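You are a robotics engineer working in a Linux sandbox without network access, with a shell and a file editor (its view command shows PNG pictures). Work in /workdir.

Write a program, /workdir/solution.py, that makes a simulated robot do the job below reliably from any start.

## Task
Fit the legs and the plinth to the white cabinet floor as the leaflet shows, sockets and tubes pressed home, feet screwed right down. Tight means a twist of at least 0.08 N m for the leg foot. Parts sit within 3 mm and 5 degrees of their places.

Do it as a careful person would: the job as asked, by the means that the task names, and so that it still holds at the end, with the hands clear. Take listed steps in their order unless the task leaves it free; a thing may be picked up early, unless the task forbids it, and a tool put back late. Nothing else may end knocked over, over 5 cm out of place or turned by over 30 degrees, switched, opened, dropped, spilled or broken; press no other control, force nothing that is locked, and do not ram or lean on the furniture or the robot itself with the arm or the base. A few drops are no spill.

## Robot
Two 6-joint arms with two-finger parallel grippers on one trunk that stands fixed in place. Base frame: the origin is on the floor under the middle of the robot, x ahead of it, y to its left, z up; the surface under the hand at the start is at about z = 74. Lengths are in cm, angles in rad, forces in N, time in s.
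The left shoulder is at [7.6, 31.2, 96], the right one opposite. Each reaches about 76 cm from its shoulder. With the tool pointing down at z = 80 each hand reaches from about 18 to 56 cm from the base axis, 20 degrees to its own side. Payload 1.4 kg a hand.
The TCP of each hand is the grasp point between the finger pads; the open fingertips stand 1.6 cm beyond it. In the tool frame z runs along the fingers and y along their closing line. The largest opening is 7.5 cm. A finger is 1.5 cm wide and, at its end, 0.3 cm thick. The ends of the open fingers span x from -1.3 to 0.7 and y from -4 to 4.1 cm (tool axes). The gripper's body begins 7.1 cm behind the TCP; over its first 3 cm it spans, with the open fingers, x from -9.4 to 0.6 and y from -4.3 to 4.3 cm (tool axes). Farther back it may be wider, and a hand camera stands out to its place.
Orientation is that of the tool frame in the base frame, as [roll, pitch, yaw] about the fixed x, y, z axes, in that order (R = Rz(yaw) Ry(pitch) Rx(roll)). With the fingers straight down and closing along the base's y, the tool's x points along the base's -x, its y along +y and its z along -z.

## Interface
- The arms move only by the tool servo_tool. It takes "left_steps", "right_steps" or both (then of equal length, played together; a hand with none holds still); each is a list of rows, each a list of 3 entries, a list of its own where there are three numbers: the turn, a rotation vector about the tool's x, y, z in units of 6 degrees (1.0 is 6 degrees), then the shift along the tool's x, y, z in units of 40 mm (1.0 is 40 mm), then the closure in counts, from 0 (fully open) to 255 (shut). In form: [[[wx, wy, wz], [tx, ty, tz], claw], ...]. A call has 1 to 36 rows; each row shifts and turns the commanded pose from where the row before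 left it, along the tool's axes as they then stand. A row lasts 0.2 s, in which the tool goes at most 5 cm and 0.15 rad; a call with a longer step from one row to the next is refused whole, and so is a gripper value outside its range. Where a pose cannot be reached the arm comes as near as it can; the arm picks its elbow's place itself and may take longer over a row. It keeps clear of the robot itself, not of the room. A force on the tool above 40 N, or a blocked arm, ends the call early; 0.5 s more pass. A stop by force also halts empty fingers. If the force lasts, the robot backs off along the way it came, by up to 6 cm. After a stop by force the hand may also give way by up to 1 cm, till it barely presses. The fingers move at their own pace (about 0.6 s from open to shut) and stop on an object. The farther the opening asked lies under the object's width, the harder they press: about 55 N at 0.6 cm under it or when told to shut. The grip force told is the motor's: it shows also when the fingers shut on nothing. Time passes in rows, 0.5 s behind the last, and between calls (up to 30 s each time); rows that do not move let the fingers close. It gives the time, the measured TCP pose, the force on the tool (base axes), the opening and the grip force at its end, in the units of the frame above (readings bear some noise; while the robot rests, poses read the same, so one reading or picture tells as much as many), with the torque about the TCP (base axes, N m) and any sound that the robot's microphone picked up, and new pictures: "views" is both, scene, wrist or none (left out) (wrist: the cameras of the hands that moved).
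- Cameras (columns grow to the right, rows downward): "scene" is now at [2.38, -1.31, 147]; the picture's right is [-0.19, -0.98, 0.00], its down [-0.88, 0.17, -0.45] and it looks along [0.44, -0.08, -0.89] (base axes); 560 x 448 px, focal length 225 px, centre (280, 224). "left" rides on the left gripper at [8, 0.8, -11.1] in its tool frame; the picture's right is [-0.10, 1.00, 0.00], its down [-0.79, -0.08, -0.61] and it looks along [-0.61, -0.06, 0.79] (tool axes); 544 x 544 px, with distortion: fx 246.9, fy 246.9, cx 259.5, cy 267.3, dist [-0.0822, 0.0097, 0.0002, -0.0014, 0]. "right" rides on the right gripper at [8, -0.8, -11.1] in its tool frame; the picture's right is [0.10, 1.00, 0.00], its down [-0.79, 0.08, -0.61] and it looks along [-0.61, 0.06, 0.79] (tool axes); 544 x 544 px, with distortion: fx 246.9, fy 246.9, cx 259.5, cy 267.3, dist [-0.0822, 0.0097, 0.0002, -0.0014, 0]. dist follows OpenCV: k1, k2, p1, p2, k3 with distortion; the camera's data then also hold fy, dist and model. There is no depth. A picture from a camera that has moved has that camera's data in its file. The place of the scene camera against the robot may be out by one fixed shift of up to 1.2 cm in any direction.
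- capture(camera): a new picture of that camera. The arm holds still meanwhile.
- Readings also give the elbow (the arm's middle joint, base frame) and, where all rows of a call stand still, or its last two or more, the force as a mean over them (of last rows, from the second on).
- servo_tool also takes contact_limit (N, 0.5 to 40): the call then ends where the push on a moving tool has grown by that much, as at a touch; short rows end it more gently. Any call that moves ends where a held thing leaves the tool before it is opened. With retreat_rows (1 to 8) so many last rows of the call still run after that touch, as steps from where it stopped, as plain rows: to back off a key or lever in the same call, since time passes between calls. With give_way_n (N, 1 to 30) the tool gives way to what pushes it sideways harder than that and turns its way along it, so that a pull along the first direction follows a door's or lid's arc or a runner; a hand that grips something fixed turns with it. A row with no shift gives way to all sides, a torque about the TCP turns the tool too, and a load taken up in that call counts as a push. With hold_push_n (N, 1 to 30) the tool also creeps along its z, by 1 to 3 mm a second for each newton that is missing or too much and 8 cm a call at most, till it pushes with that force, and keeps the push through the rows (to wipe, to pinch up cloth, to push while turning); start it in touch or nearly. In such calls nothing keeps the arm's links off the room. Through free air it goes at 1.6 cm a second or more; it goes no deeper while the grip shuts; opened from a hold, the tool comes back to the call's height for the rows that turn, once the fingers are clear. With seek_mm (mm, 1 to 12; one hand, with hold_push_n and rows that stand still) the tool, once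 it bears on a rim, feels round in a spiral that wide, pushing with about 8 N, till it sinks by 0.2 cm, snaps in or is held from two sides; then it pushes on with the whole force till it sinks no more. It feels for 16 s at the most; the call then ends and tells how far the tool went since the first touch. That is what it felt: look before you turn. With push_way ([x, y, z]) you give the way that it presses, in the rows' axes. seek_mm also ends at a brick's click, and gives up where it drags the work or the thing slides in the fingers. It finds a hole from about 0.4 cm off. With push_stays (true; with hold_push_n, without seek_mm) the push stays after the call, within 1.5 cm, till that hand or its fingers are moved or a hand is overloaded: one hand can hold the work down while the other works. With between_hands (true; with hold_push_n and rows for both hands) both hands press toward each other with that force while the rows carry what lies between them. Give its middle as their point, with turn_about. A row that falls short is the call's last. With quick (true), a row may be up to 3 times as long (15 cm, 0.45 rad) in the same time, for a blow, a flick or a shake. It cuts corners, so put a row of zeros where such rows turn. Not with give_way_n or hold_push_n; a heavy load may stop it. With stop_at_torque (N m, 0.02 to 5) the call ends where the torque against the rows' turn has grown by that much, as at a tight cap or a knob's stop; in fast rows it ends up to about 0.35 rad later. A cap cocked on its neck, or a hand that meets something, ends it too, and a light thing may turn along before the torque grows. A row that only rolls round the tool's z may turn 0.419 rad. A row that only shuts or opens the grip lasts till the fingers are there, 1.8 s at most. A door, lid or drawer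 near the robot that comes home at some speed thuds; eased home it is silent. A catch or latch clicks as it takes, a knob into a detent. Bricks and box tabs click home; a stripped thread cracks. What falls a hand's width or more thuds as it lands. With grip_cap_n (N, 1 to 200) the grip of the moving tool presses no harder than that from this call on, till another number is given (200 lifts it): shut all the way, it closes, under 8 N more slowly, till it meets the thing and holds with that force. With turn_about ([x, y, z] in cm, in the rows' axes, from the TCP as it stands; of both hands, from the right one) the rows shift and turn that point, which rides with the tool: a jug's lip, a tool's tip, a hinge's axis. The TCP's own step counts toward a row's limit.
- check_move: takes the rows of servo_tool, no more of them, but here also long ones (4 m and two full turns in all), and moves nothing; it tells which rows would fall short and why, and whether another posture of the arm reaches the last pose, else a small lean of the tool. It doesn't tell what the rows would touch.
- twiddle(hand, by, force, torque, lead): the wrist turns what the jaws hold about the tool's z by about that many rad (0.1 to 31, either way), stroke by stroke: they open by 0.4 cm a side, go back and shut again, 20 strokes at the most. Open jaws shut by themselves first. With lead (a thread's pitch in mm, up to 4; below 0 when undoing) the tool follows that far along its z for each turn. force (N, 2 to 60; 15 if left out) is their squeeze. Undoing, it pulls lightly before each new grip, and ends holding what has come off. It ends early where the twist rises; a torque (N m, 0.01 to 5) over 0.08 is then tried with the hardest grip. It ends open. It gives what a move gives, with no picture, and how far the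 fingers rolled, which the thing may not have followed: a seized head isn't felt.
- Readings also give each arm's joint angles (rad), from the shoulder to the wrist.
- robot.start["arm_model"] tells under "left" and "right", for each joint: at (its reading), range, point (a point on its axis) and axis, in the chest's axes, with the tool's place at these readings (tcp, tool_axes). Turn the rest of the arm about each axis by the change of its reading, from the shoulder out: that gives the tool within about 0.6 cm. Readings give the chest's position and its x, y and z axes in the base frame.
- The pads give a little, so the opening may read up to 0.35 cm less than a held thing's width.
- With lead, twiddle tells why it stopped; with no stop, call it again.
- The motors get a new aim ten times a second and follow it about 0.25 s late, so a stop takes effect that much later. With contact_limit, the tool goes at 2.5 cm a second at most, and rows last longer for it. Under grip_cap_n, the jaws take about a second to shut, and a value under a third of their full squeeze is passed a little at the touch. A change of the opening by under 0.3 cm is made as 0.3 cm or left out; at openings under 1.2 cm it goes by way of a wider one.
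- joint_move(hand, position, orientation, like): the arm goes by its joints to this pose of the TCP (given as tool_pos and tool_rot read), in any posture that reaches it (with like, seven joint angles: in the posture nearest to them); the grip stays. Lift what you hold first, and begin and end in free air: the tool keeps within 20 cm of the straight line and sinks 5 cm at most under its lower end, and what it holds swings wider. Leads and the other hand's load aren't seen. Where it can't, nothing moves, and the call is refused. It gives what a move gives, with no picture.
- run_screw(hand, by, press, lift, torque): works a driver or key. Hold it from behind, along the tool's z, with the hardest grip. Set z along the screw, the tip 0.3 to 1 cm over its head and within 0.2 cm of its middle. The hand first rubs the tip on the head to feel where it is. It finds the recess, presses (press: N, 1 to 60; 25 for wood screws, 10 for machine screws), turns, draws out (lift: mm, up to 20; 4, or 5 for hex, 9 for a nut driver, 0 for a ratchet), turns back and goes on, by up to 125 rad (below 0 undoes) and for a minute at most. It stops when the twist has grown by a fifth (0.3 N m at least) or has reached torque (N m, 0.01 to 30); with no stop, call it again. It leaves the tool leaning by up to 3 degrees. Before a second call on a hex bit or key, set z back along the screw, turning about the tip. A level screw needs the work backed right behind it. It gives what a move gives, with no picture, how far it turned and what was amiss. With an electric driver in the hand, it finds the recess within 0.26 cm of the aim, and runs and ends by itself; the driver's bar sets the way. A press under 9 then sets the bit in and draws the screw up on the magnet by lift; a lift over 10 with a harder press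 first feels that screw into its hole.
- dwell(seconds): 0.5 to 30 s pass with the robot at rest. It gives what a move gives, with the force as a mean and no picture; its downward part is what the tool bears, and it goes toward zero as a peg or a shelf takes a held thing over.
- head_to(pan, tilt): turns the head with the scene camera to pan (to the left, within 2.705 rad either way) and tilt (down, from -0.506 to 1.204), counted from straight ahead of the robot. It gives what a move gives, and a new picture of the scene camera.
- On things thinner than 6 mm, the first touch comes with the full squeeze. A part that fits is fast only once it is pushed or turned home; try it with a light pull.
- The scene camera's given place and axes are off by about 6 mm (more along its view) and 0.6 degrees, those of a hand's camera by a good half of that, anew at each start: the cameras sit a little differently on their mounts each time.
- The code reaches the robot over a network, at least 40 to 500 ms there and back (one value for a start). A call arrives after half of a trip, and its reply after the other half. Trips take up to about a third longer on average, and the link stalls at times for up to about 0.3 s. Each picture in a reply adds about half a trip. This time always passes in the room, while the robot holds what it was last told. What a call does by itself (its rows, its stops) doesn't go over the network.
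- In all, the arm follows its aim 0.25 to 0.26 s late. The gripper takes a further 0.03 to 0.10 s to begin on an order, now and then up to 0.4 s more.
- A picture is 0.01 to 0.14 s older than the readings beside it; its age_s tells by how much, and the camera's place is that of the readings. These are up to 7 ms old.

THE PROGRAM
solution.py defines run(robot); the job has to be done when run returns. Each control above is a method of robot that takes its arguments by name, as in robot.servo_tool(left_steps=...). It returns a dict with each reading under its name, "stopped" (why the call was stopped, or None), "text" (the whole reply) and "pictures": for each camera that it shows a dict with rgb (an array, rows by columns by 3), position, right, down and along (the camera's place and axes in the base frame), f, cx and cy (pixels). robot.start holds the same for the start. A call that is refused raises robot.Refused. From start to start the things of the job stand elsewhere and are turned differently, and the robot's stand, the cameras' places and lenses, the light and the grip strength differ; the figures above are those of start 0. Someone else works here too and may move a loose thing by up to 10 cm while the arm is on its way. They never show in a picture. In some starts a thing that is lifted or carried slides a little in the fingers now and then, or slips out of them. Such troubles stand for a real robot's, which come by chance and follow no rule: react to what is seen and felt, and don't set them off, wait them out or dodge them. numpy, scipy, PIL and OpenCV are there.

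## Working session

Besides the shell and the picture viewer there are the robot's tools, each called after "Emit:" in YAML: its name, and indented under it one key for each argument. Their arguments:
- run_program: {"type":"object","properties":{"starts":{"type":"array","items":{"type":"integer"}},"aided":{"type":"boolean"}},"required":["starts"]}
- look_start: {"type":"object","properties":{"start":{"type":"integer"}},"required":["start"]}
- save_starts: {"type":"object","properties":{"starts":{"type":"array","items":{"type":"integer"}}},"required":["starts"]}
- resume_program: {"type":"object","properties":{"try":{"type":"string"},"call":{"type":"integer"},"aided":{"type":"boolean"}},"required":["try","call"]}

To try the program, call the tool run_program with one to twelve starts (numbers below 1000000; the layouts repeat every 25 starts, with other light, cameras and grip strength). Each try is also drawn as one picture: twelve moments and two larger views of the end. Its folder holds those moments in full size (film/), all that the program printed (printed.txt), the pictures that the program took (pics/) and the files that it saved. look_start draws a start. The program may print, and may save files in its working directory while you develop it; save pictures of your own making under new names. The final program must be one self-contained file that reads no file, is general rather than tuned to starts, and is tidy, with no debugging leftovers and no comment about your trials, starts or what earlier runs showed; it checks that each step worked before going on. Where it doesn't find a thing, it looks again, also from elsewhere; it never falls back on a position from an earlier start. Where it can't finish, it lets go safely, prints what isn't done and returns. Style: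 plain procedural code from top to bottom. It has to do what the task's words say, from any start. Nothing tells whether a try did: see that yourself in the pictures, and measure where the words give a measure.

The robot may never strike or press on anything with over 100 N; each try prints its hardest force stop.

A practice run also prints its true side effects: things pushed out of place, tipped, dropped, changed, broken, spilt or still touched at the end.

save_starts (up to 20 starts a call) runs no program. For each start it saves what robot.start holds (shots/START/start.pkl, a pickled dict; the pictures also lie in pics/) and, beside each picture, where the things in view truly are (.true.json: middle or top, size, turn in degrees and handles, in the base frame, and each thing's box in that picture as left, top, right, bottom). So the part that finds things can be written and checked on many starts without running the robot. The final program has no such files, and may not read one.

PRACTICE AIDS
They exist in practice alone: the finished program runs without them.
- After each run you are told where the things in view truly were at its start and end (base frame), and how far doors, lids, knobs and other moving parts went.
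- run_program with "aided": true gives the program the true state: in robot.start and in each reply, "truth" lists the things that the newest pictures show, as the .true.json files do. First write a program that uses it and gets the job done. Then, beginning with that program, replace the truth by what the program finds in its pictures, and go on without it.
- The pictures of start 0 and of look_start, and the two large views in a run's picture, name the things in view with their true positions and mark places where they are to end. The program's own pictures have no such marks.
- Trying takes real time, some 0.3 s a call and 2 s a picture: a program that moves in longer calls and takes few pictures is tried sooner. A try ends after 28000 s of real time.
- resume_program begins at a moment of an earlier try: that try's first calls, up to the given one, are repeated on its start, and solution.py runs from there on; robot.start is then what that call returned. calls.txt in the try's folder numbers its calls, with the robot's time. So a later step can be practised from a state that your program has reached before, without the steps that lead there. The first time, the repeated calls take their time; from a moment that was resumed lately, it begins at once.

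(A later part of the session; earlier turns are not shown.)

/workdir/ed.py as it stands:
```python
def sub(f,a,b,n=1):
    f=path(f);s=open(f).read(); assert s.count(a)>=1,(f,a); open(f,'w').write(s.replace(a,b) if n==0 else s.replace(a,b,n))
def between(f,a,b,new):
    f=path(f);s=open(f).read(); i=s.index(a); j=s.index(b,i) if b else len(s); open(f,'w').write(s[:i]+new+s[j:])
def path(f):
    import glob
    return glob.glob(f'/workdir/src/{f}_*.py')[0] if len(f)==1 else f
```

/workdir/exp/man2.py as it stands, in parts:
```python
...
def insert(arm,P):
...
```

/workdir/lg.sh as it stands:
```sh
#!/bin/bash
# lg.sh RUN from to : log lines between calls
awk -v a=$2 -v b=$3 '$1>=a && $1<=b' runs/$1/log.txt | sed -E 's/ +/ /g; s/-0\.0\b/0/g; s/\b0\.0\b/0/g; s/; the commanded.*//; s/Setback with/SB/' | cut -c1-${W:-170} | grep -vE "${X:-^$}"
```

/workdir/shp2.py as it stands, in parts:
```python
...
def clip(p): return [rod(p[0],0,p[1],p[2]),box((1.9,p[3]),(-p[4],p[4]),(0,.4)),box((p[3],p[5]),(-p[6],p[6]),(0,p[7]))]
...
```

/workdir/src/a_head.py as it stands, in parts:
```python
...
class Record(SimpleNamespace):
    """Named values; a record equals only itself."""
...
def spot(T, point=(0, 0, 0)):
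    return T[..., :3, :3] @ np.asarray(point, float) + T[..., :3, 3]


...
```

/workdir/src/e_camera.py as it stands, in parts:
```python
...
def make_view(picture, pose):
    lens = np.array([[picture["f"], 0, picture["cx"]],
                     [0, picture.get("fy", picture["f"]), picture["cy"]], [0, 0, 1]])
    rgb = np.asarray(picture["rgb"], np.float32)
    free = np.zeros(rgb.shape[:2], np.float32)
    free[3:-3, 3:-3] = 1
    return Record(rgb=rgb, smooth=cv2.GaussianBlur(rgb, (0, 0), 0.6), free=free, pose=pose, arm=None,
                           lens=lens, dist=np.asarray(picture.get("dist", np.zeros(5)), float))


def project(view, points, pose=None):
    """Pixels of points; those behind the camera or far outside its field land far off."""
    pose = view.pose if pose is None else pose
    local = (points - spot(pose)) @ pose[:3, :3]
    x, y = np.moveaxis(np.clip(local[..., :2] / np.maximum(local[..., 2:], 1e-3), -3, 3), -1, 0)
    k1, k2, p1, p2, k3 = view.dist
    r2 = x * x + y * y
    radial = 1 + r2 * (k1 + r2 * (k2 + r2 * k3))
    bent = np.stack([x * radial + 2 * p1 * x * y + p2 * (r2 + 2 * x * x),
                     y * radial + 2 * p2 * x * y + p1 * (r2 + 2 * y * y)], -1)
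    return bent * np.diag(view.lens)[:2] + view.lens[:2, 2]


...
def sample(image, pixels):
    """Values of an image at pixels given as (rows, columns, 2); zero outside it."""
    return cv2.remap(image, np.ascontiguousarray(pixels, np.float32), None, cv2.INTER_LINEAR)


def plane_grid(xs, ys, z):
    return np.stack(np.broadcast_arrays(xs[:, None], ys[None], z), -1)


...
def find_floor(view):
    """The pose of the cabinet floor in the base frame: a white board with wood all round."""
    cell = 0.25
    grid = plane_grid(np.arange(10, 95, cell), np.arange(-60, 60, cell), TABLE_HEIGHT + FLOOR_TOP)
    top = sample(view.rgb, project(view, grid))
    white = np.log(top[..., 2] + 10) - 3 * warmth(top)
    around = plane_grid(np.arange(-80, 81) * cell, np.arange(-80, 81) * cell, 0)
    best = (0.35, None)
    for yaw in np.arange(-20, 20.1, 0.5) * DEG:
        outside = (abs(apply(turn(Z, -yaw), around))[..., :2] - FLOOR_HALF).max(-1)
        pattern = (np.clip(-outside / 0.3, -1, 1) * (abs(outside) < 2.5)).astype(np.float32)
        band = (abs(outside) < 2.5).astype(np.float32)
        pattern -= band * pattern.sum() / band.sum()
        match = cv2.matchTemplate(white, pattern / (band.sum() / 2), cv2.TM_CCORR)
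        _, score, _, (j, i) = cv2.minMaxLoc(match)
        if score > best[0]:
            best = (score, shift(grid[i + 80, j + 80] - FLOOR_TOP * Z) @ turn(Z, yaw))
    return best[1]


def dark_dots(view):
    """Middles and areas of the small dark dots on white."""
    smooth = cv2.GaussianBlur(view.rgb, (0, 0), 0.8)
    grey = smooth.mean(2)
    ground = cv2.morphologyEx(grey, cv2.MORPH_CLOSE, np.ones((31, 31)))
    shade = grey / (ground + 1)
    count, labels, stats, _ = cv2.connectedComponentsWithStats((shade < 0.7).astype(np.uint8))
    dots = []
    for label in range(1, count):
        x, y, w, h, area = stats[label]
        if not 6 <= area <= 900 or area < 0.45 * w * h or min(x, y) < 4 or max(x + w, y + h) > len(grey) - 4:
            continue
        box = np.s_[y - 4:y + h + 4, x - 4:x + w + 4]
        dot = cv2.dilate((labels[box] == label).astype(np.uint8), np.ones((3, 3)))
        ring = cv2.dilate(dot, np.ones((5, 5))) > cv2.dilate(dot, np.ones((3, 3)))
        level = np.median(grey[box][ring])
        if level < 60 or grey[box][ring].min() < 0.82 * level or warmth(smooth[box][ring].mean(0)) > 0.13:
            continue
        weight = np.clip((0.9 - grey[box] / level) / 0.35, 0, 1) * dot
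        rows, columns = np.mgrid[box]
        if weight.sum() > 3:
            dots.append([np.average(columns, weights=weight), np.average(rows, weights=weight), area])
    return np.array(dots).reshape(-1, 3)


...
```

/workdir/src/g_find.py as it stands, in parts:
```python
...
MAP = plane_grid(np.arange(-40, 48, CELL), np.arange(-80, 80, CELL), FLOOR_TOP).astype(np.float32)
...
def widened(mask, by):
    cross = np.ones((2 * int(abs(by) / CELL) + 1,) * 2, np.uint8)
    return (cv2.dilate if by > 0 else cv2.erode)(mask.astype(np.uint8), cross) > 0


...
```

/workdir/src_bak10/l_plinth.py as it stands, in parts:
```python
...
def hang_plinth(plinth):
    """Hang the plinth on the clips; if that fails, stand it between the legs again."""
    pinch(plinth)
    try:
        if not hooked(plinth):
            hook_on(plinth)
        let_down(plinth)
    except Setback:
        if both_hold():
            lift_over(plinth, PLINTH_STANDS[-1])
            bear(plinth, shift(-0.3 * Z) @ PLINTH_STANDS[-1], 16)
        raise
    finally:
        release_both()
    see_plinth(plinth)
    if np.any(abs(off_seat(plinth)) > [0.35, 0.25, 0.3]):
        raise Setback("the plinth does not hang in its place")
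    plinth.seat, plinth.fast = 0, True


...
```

```bash
cd /workdir && sed -i 's/\[0.35, 0.25, 0.3\]/[0.3, 0.21, 0.3]/' src/l_plinth.py && cat src/g_find.py && cat det.py
```

```text
# ---------------------------------------------------------------- finding things
# Pictures are laid out on one map at the height of the cabinet floor. A thing is where its
# silhouettes from all these points of view cover its colour best.

CELL = 0.2
MAP = plane_grid(np.arange(-40, 48, CELL), np.arange(-80, 80, CELL), FLOOR_TOP).astype(np.float32)


def cells(view, points):
    """Column and row of the map in which points appear."""
    eye = spot(view.pose)
    flat = eye + (points - eye) * (eye[2] - FLOOR_TOP) / np.maximum(eye[2] - points[..., 2:], 1.0)
    return ((flat - MAP[0, 0])[..., 1::-1] / CELL).astype(np.float32)


def silhouette(view, shape, pose, corner=(0, 0), size=MAP.shape[1::-1]):
    mask = np.zeros(size[::-1], np.uint8)
    for prism in shape:
        outer = cv2.convexHull(cells(view, apply(pose, rims(prism))).reshape(-1, 2))
        cv2.fillConvexPoly(mask, np.int32((outer - corner) * 16), 1, shift=4)
        if prism[7]:
            area, gap = cv2.intersectConvexConvex(*cells(view, apply(pose, rims(prism, bore=True))))
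            if area > 1:
                cv2.fillConvexPoly(mask, np.int32((gap - corner) * 16), 0, shift=4)
    return mask


def widened(mask, by):
    cross = np.ones((2 * int(abs(by) / CELL) + 1,) * 2, np.uint8)
    return (cv2.dilate if by > 0 else cv2.erode)(mask.astype(np.uint8), cross) > 0


def chart(view):
    """Lay a picture out on the map: how light, warm and red each cell is, and its weight.

    Grey is what lies between the picture's darkest shades and the cabinet floor's white.
    """
    pixels = project(view, MAP)
    colours = sample(view.smooth, pixels)
    light = colours.mean(2) + 1
    steep = unit(spot(view.pose) - MAP)[..., 2]
    view.weight = np.float32((sample(view.free, pixels) > 0.99) * np.clip(1.6 * steep - 0.6, 0, 1))
    view.board = silhouette(view, FLOOR.shape, np.eye(4))
    board = widened(view.board, -2) & (view.weight > 0.2)
    camera = view.arm.name if view.arm else "scene"
    if board.sum() * CELL ** 2 > 60:
        job.whites[camera] = np.percentile(colours[board], 70, axis=0)
    white = job.whites.get(camera, np.full(3, 180.0))
    shades = view.smooth[::4, ::4].reshape(-1, 3)
    black = np.median(shades[shades.sum(1).argsort()[len(shades) // 20:len(shades) // 7]], 0)
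    grey = black + np.multiply.outer(light - black.mean(), (white - black) / (white - black).mean())
    tint = np.float32((colours - grey) / light[..., None])
    view.light = np.float32(light / white.mean())
    view.warm, view.red = tint[..., 0] - tint[..., 2], tint[..., 0] - tint[..., 1]
    return view


def agreed(views, signs):
    """The mean, over the views that see a cell, of their signs for and against."""
    return sum(signs) / (sum(view.weight * (sign != 0) for view, sign in zip(views, signs)) + 0.2)


def edge_maps(view, row, column, half=80):
    """How surely an edge runs through each cell near one, for each of eight directions."""
    fine = (np.arange(-2 * half, 2 * half) - 0.5) * CELL / 2
    colours = sample(view.smooth, project(view, MAP[row, column] + plane_grid(fine, fine, 0)))
    pixel = norm(MAP[row, column] - spot(view.pose)) / view.lens[0, 0] / (CELL / 2)
    colours = cv2.GaussianBlur(colours, (0, 0), 0.8)
    maps = np.zeros((8, len(MAP) + 2 * half, len(MAP[0]) + 2 * half), np.float32)
    down, right = np.gradient(colours, axis=(0, 1))
    across = np.arctan2(2 * np.sum(down * right, 2), np.sum(right ** 2 - down ** 2, 2)) / 2
    change = (right * np.cos(across)[..., None] + down * np.sin(across)[..., None]) * max(pixel, 1)
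    size, strength = norm(change, axis=2), contrast(change, colours)
    grid, step = np.indices(size.shape)[::-1].transpose(1, 2, 0), np.dstack([np.cos(across), np.sin(across)])
    strength *= (size >= sample(size, grid + step)) & (size >= sample(size, grid - step))
    for k in range(8):
        aligned = cv2.dilate(np.float32(strength * np.sin(across - k * np.pi / 8) ** 10), np.ones((3, 3)))
        maps[k, row:row + 2 * half, column:column + 2 * half] = cv2.resize(
            cv2.GaussianBlur(aligned, (0, 0), 1.0), None, fx=0.5, fy=0.5, interpolation=cv2.INTER_AREA)
    return maps[:, half:-half, half:-half]


def best_match(views, signs, kind, poses, reach, edges=()):
    """Shift each pose by up to reach; give the one whose silhouettes and edges fit best."""
    best, steps = Record(merit=-np.inf), int(reach / CELL)
    limits, window = (steps, np.array(MAP.shape[1::-1]) - steps - 1), (2 * steps + 1,) * 2
    for pose in poses:
        filled, traced = np.zeros((2, *window), np.float32)
        area = 0
        for view, sign in zip(views, signs):
            extent = cells(view, apply(pose, kind.edges[::3, :3]))
            low, high = np.clip([extent.min(0) - 2, extent.max(0) + 3], *limits).astype(int)
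            patch = sign[low[1] - steps:high[1] + steps, low[0] - steps:high[0] + steps]
            if (high > low).all() and patch.any():
                mask = silhouette(view, kind.shape, pose, low, high - low) * np.float32(CELL ** 2)
                filled += cv2.matchTemplate(patch, mask, cv2.TM_CCORR)
                area += np.sum(mask * abs(patch[steps:-steps, steps:-steps]))
        for view, (maps, weight) in zip(views, edges):
            lines = outline(kind, spot(inv(pose), spot(view.pose)))
            at = cells(view, apply(pose, lines[:, :3]))
            way = cells(view, apply(pose, lines[:, :3] + kind.gap * lines[:, 3:])) - at
            column, row = np.clip(np.rint(at), *limits).astype(int).T
            lengths = np.minimum(norm(way, axis=1) * CELL, kind.gap) * weight[row, column]
            ways = np.rint(np.arctan2(way[:, 1], way[:, 0]) * 8 / np.pi).astype(int) % 8
            found = sliding_window_view(maps, window, (1, 2))[ways, row - steps, column - steps]
            traced += np.tensordot(lengths, found, 1) - 0.25 * lengths.sum()
        _, merit, _, (column, row) = cv2.minMaxLoc(filled + 4 * traced)
        if merit > best.merit:
            best = Record(kind=kind, merit=merit, edges=4 * traced[row, column], area=area,
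                          pose=shift(np.array([row - steps, column - steps, 0]) * CELL) @ pose)
    return best


def spun(kind, pose, degrees):
    """A pose turned about the upright through the thing's middle."""
    centre = shift(spot(pose, kind.middle))
    return centre @ turn(Z, np.asarray(degrees) * DEG) @ inv(centre) @ pose


def find_large(views, kind, colour, yaws):
    """The pose of a large upright thing whose colour stands out, or None."""
    signs = [np.clip(colour(view), -1, 1) * view.weight * job.table_top for view in views]
    count, _, stats, middles = cv2.connectedComponentsWithStats(np.uint8(widened(agreed(views, signs) > 0.3, -0.4)))
    if count < 2:
        return None
    column, row = middles[1 + stats[1:, 4].argmax()].astype(int)
    useful = np.argsort([-np.maximum(sign, 0).sum() for sign in signs])[:5]
    views, signs = [views[k] for k in useful], [signs[k] for k in useful]
    pose = shift((MAP[row, column] - kind.middle) * [1, 1, 0])
    for turns, reach in [(yaws, 12), (range(-12, 13, 4), 5), (range(-3, 4), 1)]:
        pose[2, 3] = FLOOR_TOP * np.all(abs(spot(pose, kind.middle)[:2]) < FLOOR_HALF)
        best = best_match(views, signs, kind, spun(kind, pose, turns), reach)
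        pose = best.pose
    return pose if best.merit > 0.3 * best.area else None


def find_table(view):
    """The table ends at the first long straight edge before and beside the cabinet floor."""
    eye = spot(view.pose)
    looks = cv2.GaussianBlur(np.dstack([np.log(view.light), 2 * view.warm]), (0, 0), 2)
    xs, ys = MAP[:, 0, 0], MAP[0, :, 1]
    across, along = looks[:, abs(ys) < 56], looks[abs(xs - 14) < 34].swapaxes(0, 1)
    ends = []
    for axis, side, line, strip in [(0, -1, xs, across), (1, -1, ys, along), (1, 1, ys, along)]:
        line = side * (eye[axis] + (line - eye[axis]) * eye[2] / (eye[2] - FLOOR_TOP))
        change = np.percentile(norm(np.gradient(strip, axis=0), axis=2), 30 - 15 * axis, axis=1)
        change *= line > FLOOR_HALF[axis] + 3
        ends.append(side * line[change >= 0.5 * change.max()].min())
    return make_kind("table", [box((ends[0], xs[-1]), ends[1:], (-3, 0))], gap=4)


def find_bench(views):
    """Find the table and what stays on it; the first view is the scene camera's."""
    table = find_table(views[0])
    job.bench = [make_thing(kind, np.eye(4)) for kind in (table, FLOOR, STOPS)]
    job.bench.append(make_thing(TRUNK, np.mean([shoulder_pose(arm) @ inv(arm.root) for arm in job.arms], 0)))
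    job.table_top = distance(table.shape, MAP * [1, 1, 0]) <= 0
    behind = np.float32(MAP[..., 0] > FLOOR_HALF[0] + 2)
    for kind, colour, yaws in [
            (BLOCK, lambda view: (view.red - 0.33 * view.warm - 0.045) / 0.02, range(0, 90, 15)),
            (LEAFLET, lambda view: np.minimum(0.13 - view.warm, view.light - 0.5) / 0.07 * behind, (-15, 0, 15))]:
        pose = find_large(views, kind, colour, yaws)
        if pose is not None:
            job.bench.append(make_thing(kind, pose))


def find_plinth(views):
    """The green board is found by its colour, and its front by the dark slots."""
    pose = find_large(views, PLINTH, lambda view: (-0.04 - view.red) / 0.04, range(0, 180, 15))
    if pose is None:
        return None
    slots = np.array([[-0.7, y + dy, z] for y in (-10.5, 10.5) for dy in (-1, 0, 1) for z in (3.7, 4.5)])
    poses, darkness = [pose, pose @ shift(1.6 * X) @ turn(Z, np.pi)], [0, 0]
    for view in views:
        side = int(spot(inv(pose), spot(view.pose))[0] > 0.8)
        facing = -unit(spot(inv(poses[side]), spot(view.pose)))[0]
        darkness[side] += facing * darker(view, apply(poses[side], slots), apply(poses[side], slots + [0.7, 0, 3.5]))
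    return poses[np.argmax(darkness)]


def part_signs(view, ignore=()):
    """For each cell: above zero where a small part shows, below where none does."""
    board = widened(view.board, 0.5)
    around = [cv2.morphologyEx(view.light * mask, cv2.MORPH_CLOSE, np.ones((45, 45))) for mask in (board, ~board)]
    dark = np.log(np.where(board, *around) / view.light)
    sign = np.clip((0.075 + 0.2 * dark - view.warm) / 0.07, -1, 1)
    sign[board] = np.minimum(sign, np.clip((dark - 0.2) / 0.12, -1, 1))[board]
    known = np.zeros(sign.shape, bool)
    for thing in job.bench[3:] + job.things:
        mask = silhouette(view, thing.kind.shape, thing.pose)
        if thing.kind is BLOCK:
            sign[(mask > 0) & (sign < 0)] *= 0.3
        elif thing not in ignore:
            known |= widened(mask, 0.3 + 0.02 * thing.kind.size)
    view.unexplained = np.sqrt(view.weight) * ~known
    beyond = silhouette(view, job.bench[0].kind.shape, np.eye(4)) == 0
    return np.float32(np.where(known | beyond, np.minimum(sign, 0), sign) * view.weight)


def levels_near(place):
    """The heights at which a part near this place may rest."""
    levels = set()
    for point in place * [1, 1, 0] + 0.5 * Z + 1.5 * np.array([X, -X, Y, -Y]):
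        under = [item.kind for item in job.bench if item.kind in (FLOOR, BLOCK)
                 and (abs(spot(inv(item.pose), point)) < abs(item.kind.edges[:, :3]).max(0)).all()]
        levels |= {0} if not under else {FLOOR_TOP} if under[0] is FLOOR else {3.0, 0.8}
    return levels


def mouth_sign(view, pose):
    """Above zero if a tube's mouth is at the end where this pose has it: a closed end shades off evenly."""
    eye = spot(inv(pose), spot(view.pose))
    end = TUBE.height * Z * (eye[2] > TUBE.middle[2])
    facing = unit(eye - end)[2] * (not 0 < eye[2] < TUBE.height)
    pixel = norm(eye - end) / view.lens[0, 0] / max(abs(facing), 0.01)
    grid = plane_grid(*[np.linspace(-1.4, 1.4, 29)] * 2, 0)
    face, radii = apply(pose, end + grid), norm(grid, axis=2)
    inner, rim = radii < 1.25 - 2 * pixel, abs(radii - 1.28) < 0.05
    if pixel > 0.25 or not in_sight(view, face[inner] + 0.5 * np.sign(facing) * pose[:3, 2]).all():
        return 0.0
    light = np.log(1 + sample(cv2.GaussianBlur(view.rgb.mean(2), (0, 0), 1.0), project(view, face)))
    light -= (grid + Z) @ np.linalg.lstsq(grid[inner] + Z, light[inner], rcond=None)[0]
    uneven = np.ptp(np.percentile(light[inner], [8, 92])) + 0.4 * (np.median(light[rim]) - light[radii < 0.7].mean())
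    view.uneven = (uneven, facing, 100 * pixel)  #D
    return np.sign(facing) * np.clip((uneven - 0.115) / 0.05, -1.3, 2) * min(0.12 / pixel, 1.2) ** 2


def judge_mouth(thing, views):
    """Weigh which end of a tube is open; turn its pose end for end, and tell so, if need be."""
    for view in views:
        pose, share = fit(view, TUBE, thing.pose, spread([0.15, 0.15, 0], [0, 0, 2]), [thing])
        thing.mouth += mouth_sign(view, pose) * (share > 0.45)
        if share > 0.45 and hasattr(view, 'uneven'): mouth_note(view, pose)  #D
    wrong = thing.mouth < 0
    if wrong:
        thing.pose, thing.mouth = thing.pose @ END_FOR_END, -thing.mouth
    return wrong


def upside_down(thing, views):
    """Whether a thing is a tube that a look from near by shows with its mouth down."""
    thing.mouth = min(thing.mouth, 0.5)
    return thing.kind is TUBE and judge_mouth(thing, views)


def guess_part(views, signs, row, column):
    """The small parts that may explain a spot on the map, the likeliest first."""
    place = MAP[row, column]
    worth = [abs(sign[row - 20:row + 20, column - 20:column + 20]).sum() / norm(spot(view.pose) - place)
             for view, sign in zip(views, signs)]
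    useful = np.argsort(worth)[::-1][:4]
    views, signs = [views[k] for k in useful], [np.minimum(signs[k], 0.4 * signs[k]) for k in useful]
    edges = [(edge_maps(view, row, column), view.unexplained) for view in views]
    guesses = []
    for usual in (True, False):
        for level, kind in product(levels_near(place), SMALL_PARTS):
            for lie in kind.lies[:kind.rests] if usual else kind.lies[kind.rests:]:
                if level != 0.8 or (kind is FOOT and lie == (0, 0)):
                    guess = best_match(views, signs, kind, shift([*place[:2], level]) @ resting(kind, lie, 24), 3.6, edges)
                    guess = best_match(views, signs, kind, spun(kind, guess.pose, range(-12, 13, 4)), 0.6, edges)
                    depth = -gaps_to(job.bench + job.things, apply(guess.pose, kind.edges[None, :, :3]), 0).min()
                    guess.merit -= 8 * (not usual) + 30 * max(depth - 0.4, 0)
                    guesses.append(guess)
        guesses.sort(key=lambda guess: -guess.merit)
        if guesses[0].edges > 12 * len(views) and guesses[0].merit > 1.4 * guesses[1].merit:
            break
    return guesses


def find_parts(views, region, strict=False):
    """Add the small parts that these views show in a region of the map; give the doubtful places."""
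    signs = [part_signs(view) for view in views]
    untried = np.float32(widened(job.table_top, 1) & region)
    doubtful = []
    for _ in range(30):
        likely = cv2.GaussianBlur(np.maximum(agreed(views, signs), 0), (0, 0), 1.2 / CELL) * untried
        _, peak, _, (column, row) = cv2.minMaxLoc(likely)
        if peak < 0.2:
            break
        cv2.circle(untried, (column, row), int(3.5 / CELL), 0, -1)
        best, *others = guess_part(views, signs, row, column)
        rival = next((other.merit for other in others if not best.kind is other.kind is TUBE), 0)
        lead = min(best.merit, best.edges + 8) - 0.5 * best.area
        found = (lead > 25 and best.merit > rival + 15) or (lead > 9 and missing(best.kind) and not strict)
        guess_note(found, peak, best, others, strict)  #D
        if found:
            job.things.append(make_thing(best.kind, best.pose))
            for view, sign in zip(views, signs):
                mask = widened(silhouette(view, best.kind.shape, best.pose), 0.5)
                sign[mask & (sign > 0)], view.unexplained[mask] = -0.01, 0
        elif lead > 0:
            doubtful.append(spot(best.pose, best.kind.middle))
        if all(kind.count == sum(thing.kind is kind for thing in job.things) for kind in SMALL_PARTS):
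            return []
    return doubtful


from off import *
for r in sys.argv[1:]:
    N=[15,*range(1,15)] if r[:3]=='015' else range(min(26,len(glob.glob(rundir(r)+'/v*.pkl'))));DEV.all={};V=[]
    for n in N:
        v=getview(r,n);V.append(mask_arms(v))
    job.whites={};job.things=[];job.bench=[];job.base=job.arms[0].shoulder@inv(job.arms[0].root)
    for v in V: chart(v)
    t0=time.time();find_bench(V);P=find_plinth(V);job.things.append(make_thing(PLINTH,P));job.bench.append(make_thing(RACK,P))
    d=find_parts(V,job.table_top)
    for t in loose(TUBE): judge_mouth(t,V)
    print(r,len(d),'doubt %.0fs'%(time.time()-t0),end=' ');survey_note()
for g in (0,1):
    print('good' if g else 'bad',' '.join('%s:%.0f/%.0f/%.0f/%.0f'%(s[1].split()[1][0],*s[2:]) for s in sorted([s for s in DEV.stats if s[0]==g],key=lambda s:s[3]*(2*g-1))[:10]))
```

```bash
cd /workdir && grep -n "view\.light\|view\.warm\|view\.red\|\.free" src/*.py | cut -c1-60 && cat > /tmp/p.py <<'E'
import sys;sys.path.insert(0,'/workdir')
from ed import *
between('e','    rgb = np.asarray(picture["rgb"], np.float32)','def project','''    rgb = np.asarray(picture["rgb"], np.uint8)
    return Record(rgb=rgb, smooth=np.uint16(cv2.GaussianBlur(rgb * np.float32(256), (0, 0), 0.6)),
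                  free=np.pad(np.ones_like(rgb[6:, 6:, 0]), 3), pose=pose, arm=None, lens=lens,
                  dist=np.asarray(picture.get("dist", np.zeros(5)), float))


''')
sub('e','def plane_grid','''def colours_at(view, pixels):
    return sample(view.smooth, pixels) / np.float32(256)


def plane_grid''')
sub('e','sample(view.rgb,','sample(np.float32(view.rgb),')
sub('e','cv2.GaussianBlur(view.rgb,','cv2.GaussianBlur(np.float32(view.rgb),')
for k in 'fgl': sub(k,'sample(view.smooth,','colours_at(view,',0)
sub('g','view.smooth[::4, ::4].reshape(-1, 3)','view.smooth[::4, ::4].reshape(-1, 3) / 256')
sub('g','''    view.light = np.float32(light / white.mean())
    view.warm, view.red = tint[..., 0] - tint[..., 2], tint[..., 0] - tint[..., 1]
''','''    view.looks = np.float16([light / white.mean(), tint[..., 0] - tint[..., 2], tint[..., 0] - tint[..., 1]])
''')
sub('g','np.clip(colour(view), -1, 1)','np.clip(colour(*np.float32(view.looks)), -1, 1)')
sub('g','''    eye = spot(view.pose)
    looks = cv2.GaussianBlur(np.dstack([np.log(view.light), 2 * view.warm]), (0, 0), 2)''','''    eye, (light, warm, _) = spot(view.pose), np.float32(view.looks)
    looks = cv2.GaussianBlur(np.dstack([np.log(light), 2 * warm]), (0, 0), 2)''')
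sub('g','lambda view: (view.red - 0.33 * view.warm - 0.045)','lambda light, warm, red: (red - 0.33 * warm - 0.045)')
sub('g','lambda view: np.minimum(0.13 - view.warm, view.light - 0.5)','lambda light, warm, red: np.minimum(0.13 - warm, light - 0.5)')
sub('g','lambda view: (-0.04 - view.red)','lambda light, warm, red: (-0.04 - red)')
sub('g','''    board = widened(view.board, 0.5)
''','''    board, (light, warm, _) = widened(view.board, 0.5), np.float32(view.looks)
''')
sub('g','view.light * mask','light * mask');sub('g','/ view.light)','/ light)');sub('g','dark - view.warm','dark - warm')
sub('g','view.unexplained = np.sqrt(view.weight) * ~known','view.unexplained = np.float16(np.sqrt(view.weight) * ~known)')
sub('g','len(MAP[0]) + 2 * half), np.float32)','len(MAP[0]) + 2 * half), np.uint8)')
sub('g','column:column + 2 * half] = cv2.resize(','column:column + 2 * half] = 255 * cv2.resize(')
sub('g','np.tensordot(lengths, found, 1)','np.tensordot(lengths / 255, found, 1)')
E
python3 det.py 032_start17 032_start23 | cut -c1-250; python3 /tmp/p.py; python3 det.py 032_start17 032_start23 | cut -c1-250; python3 mem.py | cut -c1-60
```

```text
src/e_camera.py:189:        cv2.fillConvexPoly(view.free, co
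src/e_camera.py:190:        cv2.polylines(view.free, [corner
src/f_fit.py:5:    clear = sample(view.free, project(view, p
src/g_find.py:42:    view.weight = np.float32((sample(view.f
src/g_find.py:53:    view.light = np.float32(light / white.m
src/g_find.py:54:    view.warm, view.red = tint[..., 0] - ti
src/g_find.py:140:    looks = cv2.GaussianBlur(np.dstack([np
src/g_find.py:160:            (BLOCK, lambda view: (view.red
src/g_find.py:161:            (LEAFLET, lambda view: np.mini
src/g_find.py:169:    pose = find_large(views, PLINTH, lambd
src/g_find.py:184:    around = [cv2.morphologyEx(view.light 
src/g_find.py:185:    dark = np.log(np.where(board, *around)
src/g_find.py:186:    sign = np.clip((0.075 + 0.2 * dark - v
src/i_look.py:18:                    cv2.circle(view.free, p
src/i_look.py:81:    return worth * (sample(view.free, proje
032_start17 1 doubt 23s SURVEY v-1 [3, 4, 2, 4, 1] mouth [1.82 1.16 4.46 2.  ] [('blo', -8.0, -28.0), ('lea', 26.0, 3.0), ('rac', -0.0, -41.0)] [-21.57 -65.12]
   guess BAD False [  1. -53.   2.] leg foot 0 [ 0.2 -0.1  0. ] pk0.24 foot0 5/34 e15 | foot58 -2/34 e9 | foot90 -35/30 e-17
032_start23 2 doubt 32s SURVEY v-1 [4, 4, 2, 3, 1] mouth [-0.14  3.39 -0.13  2.77] [('blo', -8.0, -28.0), ('lea', 29.0, 3.0), ('rac', -0.0, -41.0)] [-21.85 -66.32]
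bad t:32/51/29/1 t:14/29/46/-16 c:27/24/16/22 c:10/17/13/7 t:13/13/32/12 t:29/7/42/25 c:-6/6/25/-10 c:-7/5/22/-22 t:36/2/38/25 t:36/1/38/21
good f:5/15/34/-2 f:62/43/21/15 f:59/46/14/3 f:65/50/17/30 f:66/53/20/29 f:64/54/22/14 t:73/57/34/-7 c:81/74/15/1 f:101/86/18/47 t:118/89/35/37
032_start17 1 doubt 22s SURVEY v-1 [3, 4, 2, 4, 1] mouth [1.82 1.16 4.46 2.  ] [('blo', -8.0, -28.0), ('lea', 26.0, 3.0), ('rac', -0.0, -41.0)] [-21.57 -65.12]
   guess BAD False [  1. -53.   2.] leg foot 0 [ 0.2 -0.1  0. ] pk0.23 foot0 4/34 e14 | foot58 -3/34 e8 | foot90 -36/30 e-18
032_start23 2 doubt 31s SURVEY v-1 [4, 4, 2, 3, 1] mouth [-0.14  3.38 -0.13  2.77] [('blo', -8.0, -28.0), ('lea', 29.0, 3.0), ('rac', -0.0, -41.0)] [-21.85 -66.32]
bad t:31/50/29/0 t:14/30/46/-17 c:26/23/16/21 c:9/17/13/6 t:12/12/33/11 t:29/7/42/24 c:-8/5/26/-10 c:-8/4/22/-23 t:36/1/38/24 t:35/1/38/20
good f:4/14/34/-3 f:61/42/21/14 f:58/46/14/2 f:64/49/17/30 f:67/54/21/28 f:63/54/22/13 t:72/57/34/-7 c:80/73/16/1 f:101/85/18/47 t:117/88/35/36
imports 89 peak 89 ['42684']
module 112 peak 120 ['65244']
views 177 peak 177 ['129840']
charts 291 peak 314 ['244088']
bench 303 peak 314 ['252208']
outlooks 303 peak 314 ['252208']
parts 330 peak 346 ['278948']
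SURVEY v-1 [4, 4, 2, 4, 1] mouth [ 0. -0. -0.  0.] [('blo', 
freed 330 peak 346 ['278948']
leg socket 330 peak 346 ['278948']
leg tube 330 peak 346 ['279444']
plinth clip 330 peak 346 ['279516']
leg foot 330 peak 346 ['279644']
  nudge right cost 1.0 z [ 0.07 -0.06 -1.  ] y [-0.94 -0.34 
nudge 331 peak 346 ['279644']
```

```bash
cd /workdir && W=200 ./lg.sh 032_start23 343 368; W=200 ./lg.sh 032_start23 30 48;  W=200 ./lg.sh 032_start15 548 590; W=200 ./lg.sh 032_start8 618 632;  W=200 ./lg.sh 032_start23 738 750; grep -A3 "take plinth clip" runs/032_start23/log.txt | cut -c1-150
```

```text
 343 978 SURVEY v62 [0, 1, 2, 3, 1] mouth [-3.96] [('blo', -8.0, -29.0), ('lea', 29.0, 3.0), ('rac', 1.0, -43.0)] [-21.85 -66.32]
 364 1058 guess BAD True [-10. -41. 2.] plinth board 0 [-9.1 0.8 -3. ] pk0.70 clip90 57/14 e56 | socket0 41/36 e21 | tube90 36/35 e5
 364 1058 guess BAD True [ 10. -43. 3.] plinth board 0 [10.5 -1.4 -2.2] pk0.28 clip90 38/10 e44 | tube90 15/21 e7 | clip0 12/16 e30
 364 1058 closer [[-10, -37, 2], [8, -41, 2], [3, -41, 2], [5, 11, 4], [-9, 10, 3], [-10, -19, 2], [-2, -43, 2]]
 367 1100 guess BAD False [-9. 10. 3.] leg socket 0 [-0.1 -0.1 0. ] pk0.32 socket0 13/8 e19 | socket180 5/6 e20 | foot0 2/1 e3
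 367 1100 SURVEY v72 [0, 1, 4, 4, 1] mouth [-3.96] [('blo', -8.0, -29.0), ('lea', 29.0, 3.0), ('rac', 1.0, -43.0)] [-21.85 -66.32]
 367 1100 take leg tube [-2. 50. 2.] left slant 30 moves 1 cost 13
 33 119 closer [[-3, -41, 2], [1, -53, 2], [-6, -41, 3], [-6, -41, 3], [11, -41, 3], [-10, -41, 2], [1, -41, 2], [1, -53, 2], [11, -41, 2], [2, -41, 2], [19, 21, 2], [14, 32, 2], [2, 40, 2], [23, 38, 
 47 158 guess BAD False [ 1. -53. 2.] leg foot 0 [ 0.2 -0.1 0. ] pk0.23 foot0 8/34 e18 | foot58 -0/34 e10 | foot90 -34/30 e-16
 47 158 SURVEY v21 [4, 4, 2, 3, 1] mouth [-0.14 3.08 -0.13 2.06] [('blo', -8.0, -29.0), ('lea', 29.0, 3.0), ('rac', 1.0, -43.0)] [-21.85 -66.32]
 47 158 take leg socket [-9. 24. 2.] right slant 0 moves 1 cost 8
 550 1628 close v105 0.72 cover 0.93 cal 0 0.97 3 [0.3 0 0 | -0.4 0.1 -0.5] <0.2 1.1 -0.1 y-67 t58/58>
 552 1633 STOP 5 right hand out of reach, : row 1 (row 1: the arm would meet the robot's body; short by 0.6 cm and 0.017 rad)
 554 1636 shut 0 [5.7 2.1 23.3 | 1.0 -1.1 -0.5]
 555 1639 SB leg foot 4: the fingers missed the leg foot
 561 1656 SURVEY v107 [0, 0, 0, 1, 1] mouth [] [('blo', -8.0, -28.0), ('lea', 25.0, 10.0), ('rac', 0, -41.0)] [-21.28 -63.82]
 561 1656 take leg foot [-17. -23. 2.] right slant 12 moves 2 cost 16
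 563 1662 close v108 0.71 cover 0.95 cal 0 0.72 5 [-1.6 0.7 0 | 0.3 2.4 0.4] <-0.3 1.5 0.4 y-83 t56/56>
 566 1670 shut 4.65 [1.0 0.3 1.6 | 0.1 -0.1 0.1]
 569 1678 in hand v109 cal 0 0.81 7 still 0.83 [0.2 -0.4 -0.3 | 0 0 0] <-0.1 0.4 -0.3 y-107 t59/58> slid 0.83 [0.3 -0.4 -0.5 | 0.1 -0.1 0] <0.1 0.4 -0.5 y-107 t59/58>
 573 1688 take leg foot [-8. 0. 3.] right slant 43 moves 1 cost 7
 576 1699 close v110 0.22 cover -0.09 cal 0 0.79 8 [-4.8 -4.8 0 | 2.8 2.9 3.1] <-24.7 -16.0 0.8 y-39 t56/54>
 576 1699 SB leg foot 4: the leg foot is not where it was
 587 1740 SURVEY v114 [0, 0, 0, 1, 1] mouth [] [('blo', -8.0, -28.0), ('lea', 25.0, 10.0), ('rac', 0, -41.0)] [-21.28 -63.82]
 587 1740 take leg foot [-6. 1. 3.] left slant 8 moves 1 cost 9
 589 1745 close v115 0.68 cover 0.87 cal 0 0.83 3 [0.1 1.3 0 | 1.7 0.3 0.5] <0 1.0 0.3 y-39 t56/56>
 620 1924 v117 shut [0.5 -0.6 -1.3 4.73 6.3 end [4.8 7.2 -4.3 | 1.1 -0.9 2.3] 4.65 0.34 55 z 8.45 0.79 <-0.4 0 -0.5 y70 t0/0>
 621 1926 take plinth board [ 0. -43. 5.] right slant 0 moves 1 cost 6
 624 1937 close v118 0.30 cover 0.68 cal 0 0.86 1 [-0.3 13.4 0 | 0 0 2.5] <2.2 0.4 0 y180 t0/0>
 624 1937 SB plinth board 1: the plinth board is not where it was
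 740 2362 v137 shut [-0.2 0.5 -0.4 | 4.7 12.9 end [-5.2 4.9 -3.4 | 0.6 0.6 2.3] 4.68 0.45 73 z 8.47 0.71 <-0.2 -0.3 -0.3 y-101 t0/0>
 741 2365 take plinth board [ 1. -44. 5.] right slant 15 moves 1 cost 7
 743 2373 close v138 0.35 cover -0.01 cal 0 0.84 1 [0.4 10.0 0 | 0 0 5.4] <12.0 -11.0 0 y-180 t0/0>
 743 2373 SB plinth board 1: the plinth board is not where it was
 385 1178 take plinth clip [  5. -23.   2.] right slant 5 moves 1 cost 9
 388 1194   close v76 0.74 cover 0.94 cal 0 0.81 1 [-0.5 0.1 -0.0 | 0.0 0.0 -1.3] <-0.4 0.2 -0.0 y20 t0/0>
 391 1205   shut 3.89 [-0.5 0.3 1.1 | 0.2 -0.0 0.2]
 394 1216   in hand v77 cal 0 0.86 1 still 0.71 [-0.3 0.2 0.2 | 0.0 0.0 -0.1] <-0.4 -0.2 0.4 y-91 t1/1> slid 0.73 [0.3 0.1 -0.4 | -0.2 -1.1 -0.1] <-0.
--
 415 1262 take plinth clip [18.  3.  2.] right slant 35 moves 2 cost 25
 417 1272   close v79 0.51 cover 0.82 cal 0 0.93 5 [-0.7 -0.2 -0.1 | 0.0 0.0 -1.5] <0.1 -0.1 -0.1 y144 t0/0>
 420 1280   shut 4.0 [-0.1 0.6 0.9 | -0.1 0.0 -0.0]
 423 1289   in hand v80 cal 0 0.85 2 still 0.60 [-0.2 0.6 -0.7 | 0.0 0.0 -2.3] <0.2 0.1 -0.1 y-152 t0/0> slid 0.50 [0.3 3.0 -1.9 | 0.5 0.0 -2.8] <0.6 
 427 1299 take plinth clip [-2.  0.  4.] right slant 30 moves 1 cost 10
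 429 1308   close v81 0.59 cover 0.91 cal 0 0.76 1 [0.0 -1.8 -0.0 | 0.0 0.0 0.4] <0.1 -0.7 -0.0 y-150 t0/0>
 432 1317   shut 4.0 [-1.1 2.3 1.2 | -0.1 -0.2 0.0]
 435 1325   in hand v82 cal 0 0.85 2 still 0.71 [0.5 0.2 -0.3 | -0.0 -0.0 -2.0] <-0.0 -0.9 -0.4 y-91 t0/0> slid 0.71 [0.9 0.5 -0.6 | 0.1 -0.1 -2.1] <0
```

```bash
cd /workdir && ls && wc -l src/*.py
```

```text
body.py
build.py
cal.py
cal2.py
cal3.py
cy.py
det.py
diag.py
dr.py
dt.py
ed.py
exp
ih.py
ih2.py
ih3.py
ih4.py
landstat.py
lg.sh
mdata.py
mem.py
mfeat.py
mk.sh
mock.py
mont.py
mouth.txt
off.py
pics
pl.py
plot.py
poses.pkl
runs
s1.txt
s2.txt
sb.sh
sg.py
shapes.pkl
shots
show.py
shp.py
shp2.py
simplan.py
solution.py
src
src_bak10
src_bak4
src_bak5
src_bak6
src_bak7
src_bak8
src_bak9
start0
t.py
tw.py
v
watch.py
why.py
zv.py
    88 src/a_head.py
   139 src/b_arm.py
   185 src/c_motion.py
   192 src/d_parts.py
   209 src/e_camera.py
   104 src/f_fit.py
   296 src/g_find.py
   320 src/h_plan.py
   207 src/i_look.py
   144 src/j_hand.py
   229 src/k_job.py
   268 src/l_plinth.py
   119 src/z_run.py
  2500 total
```

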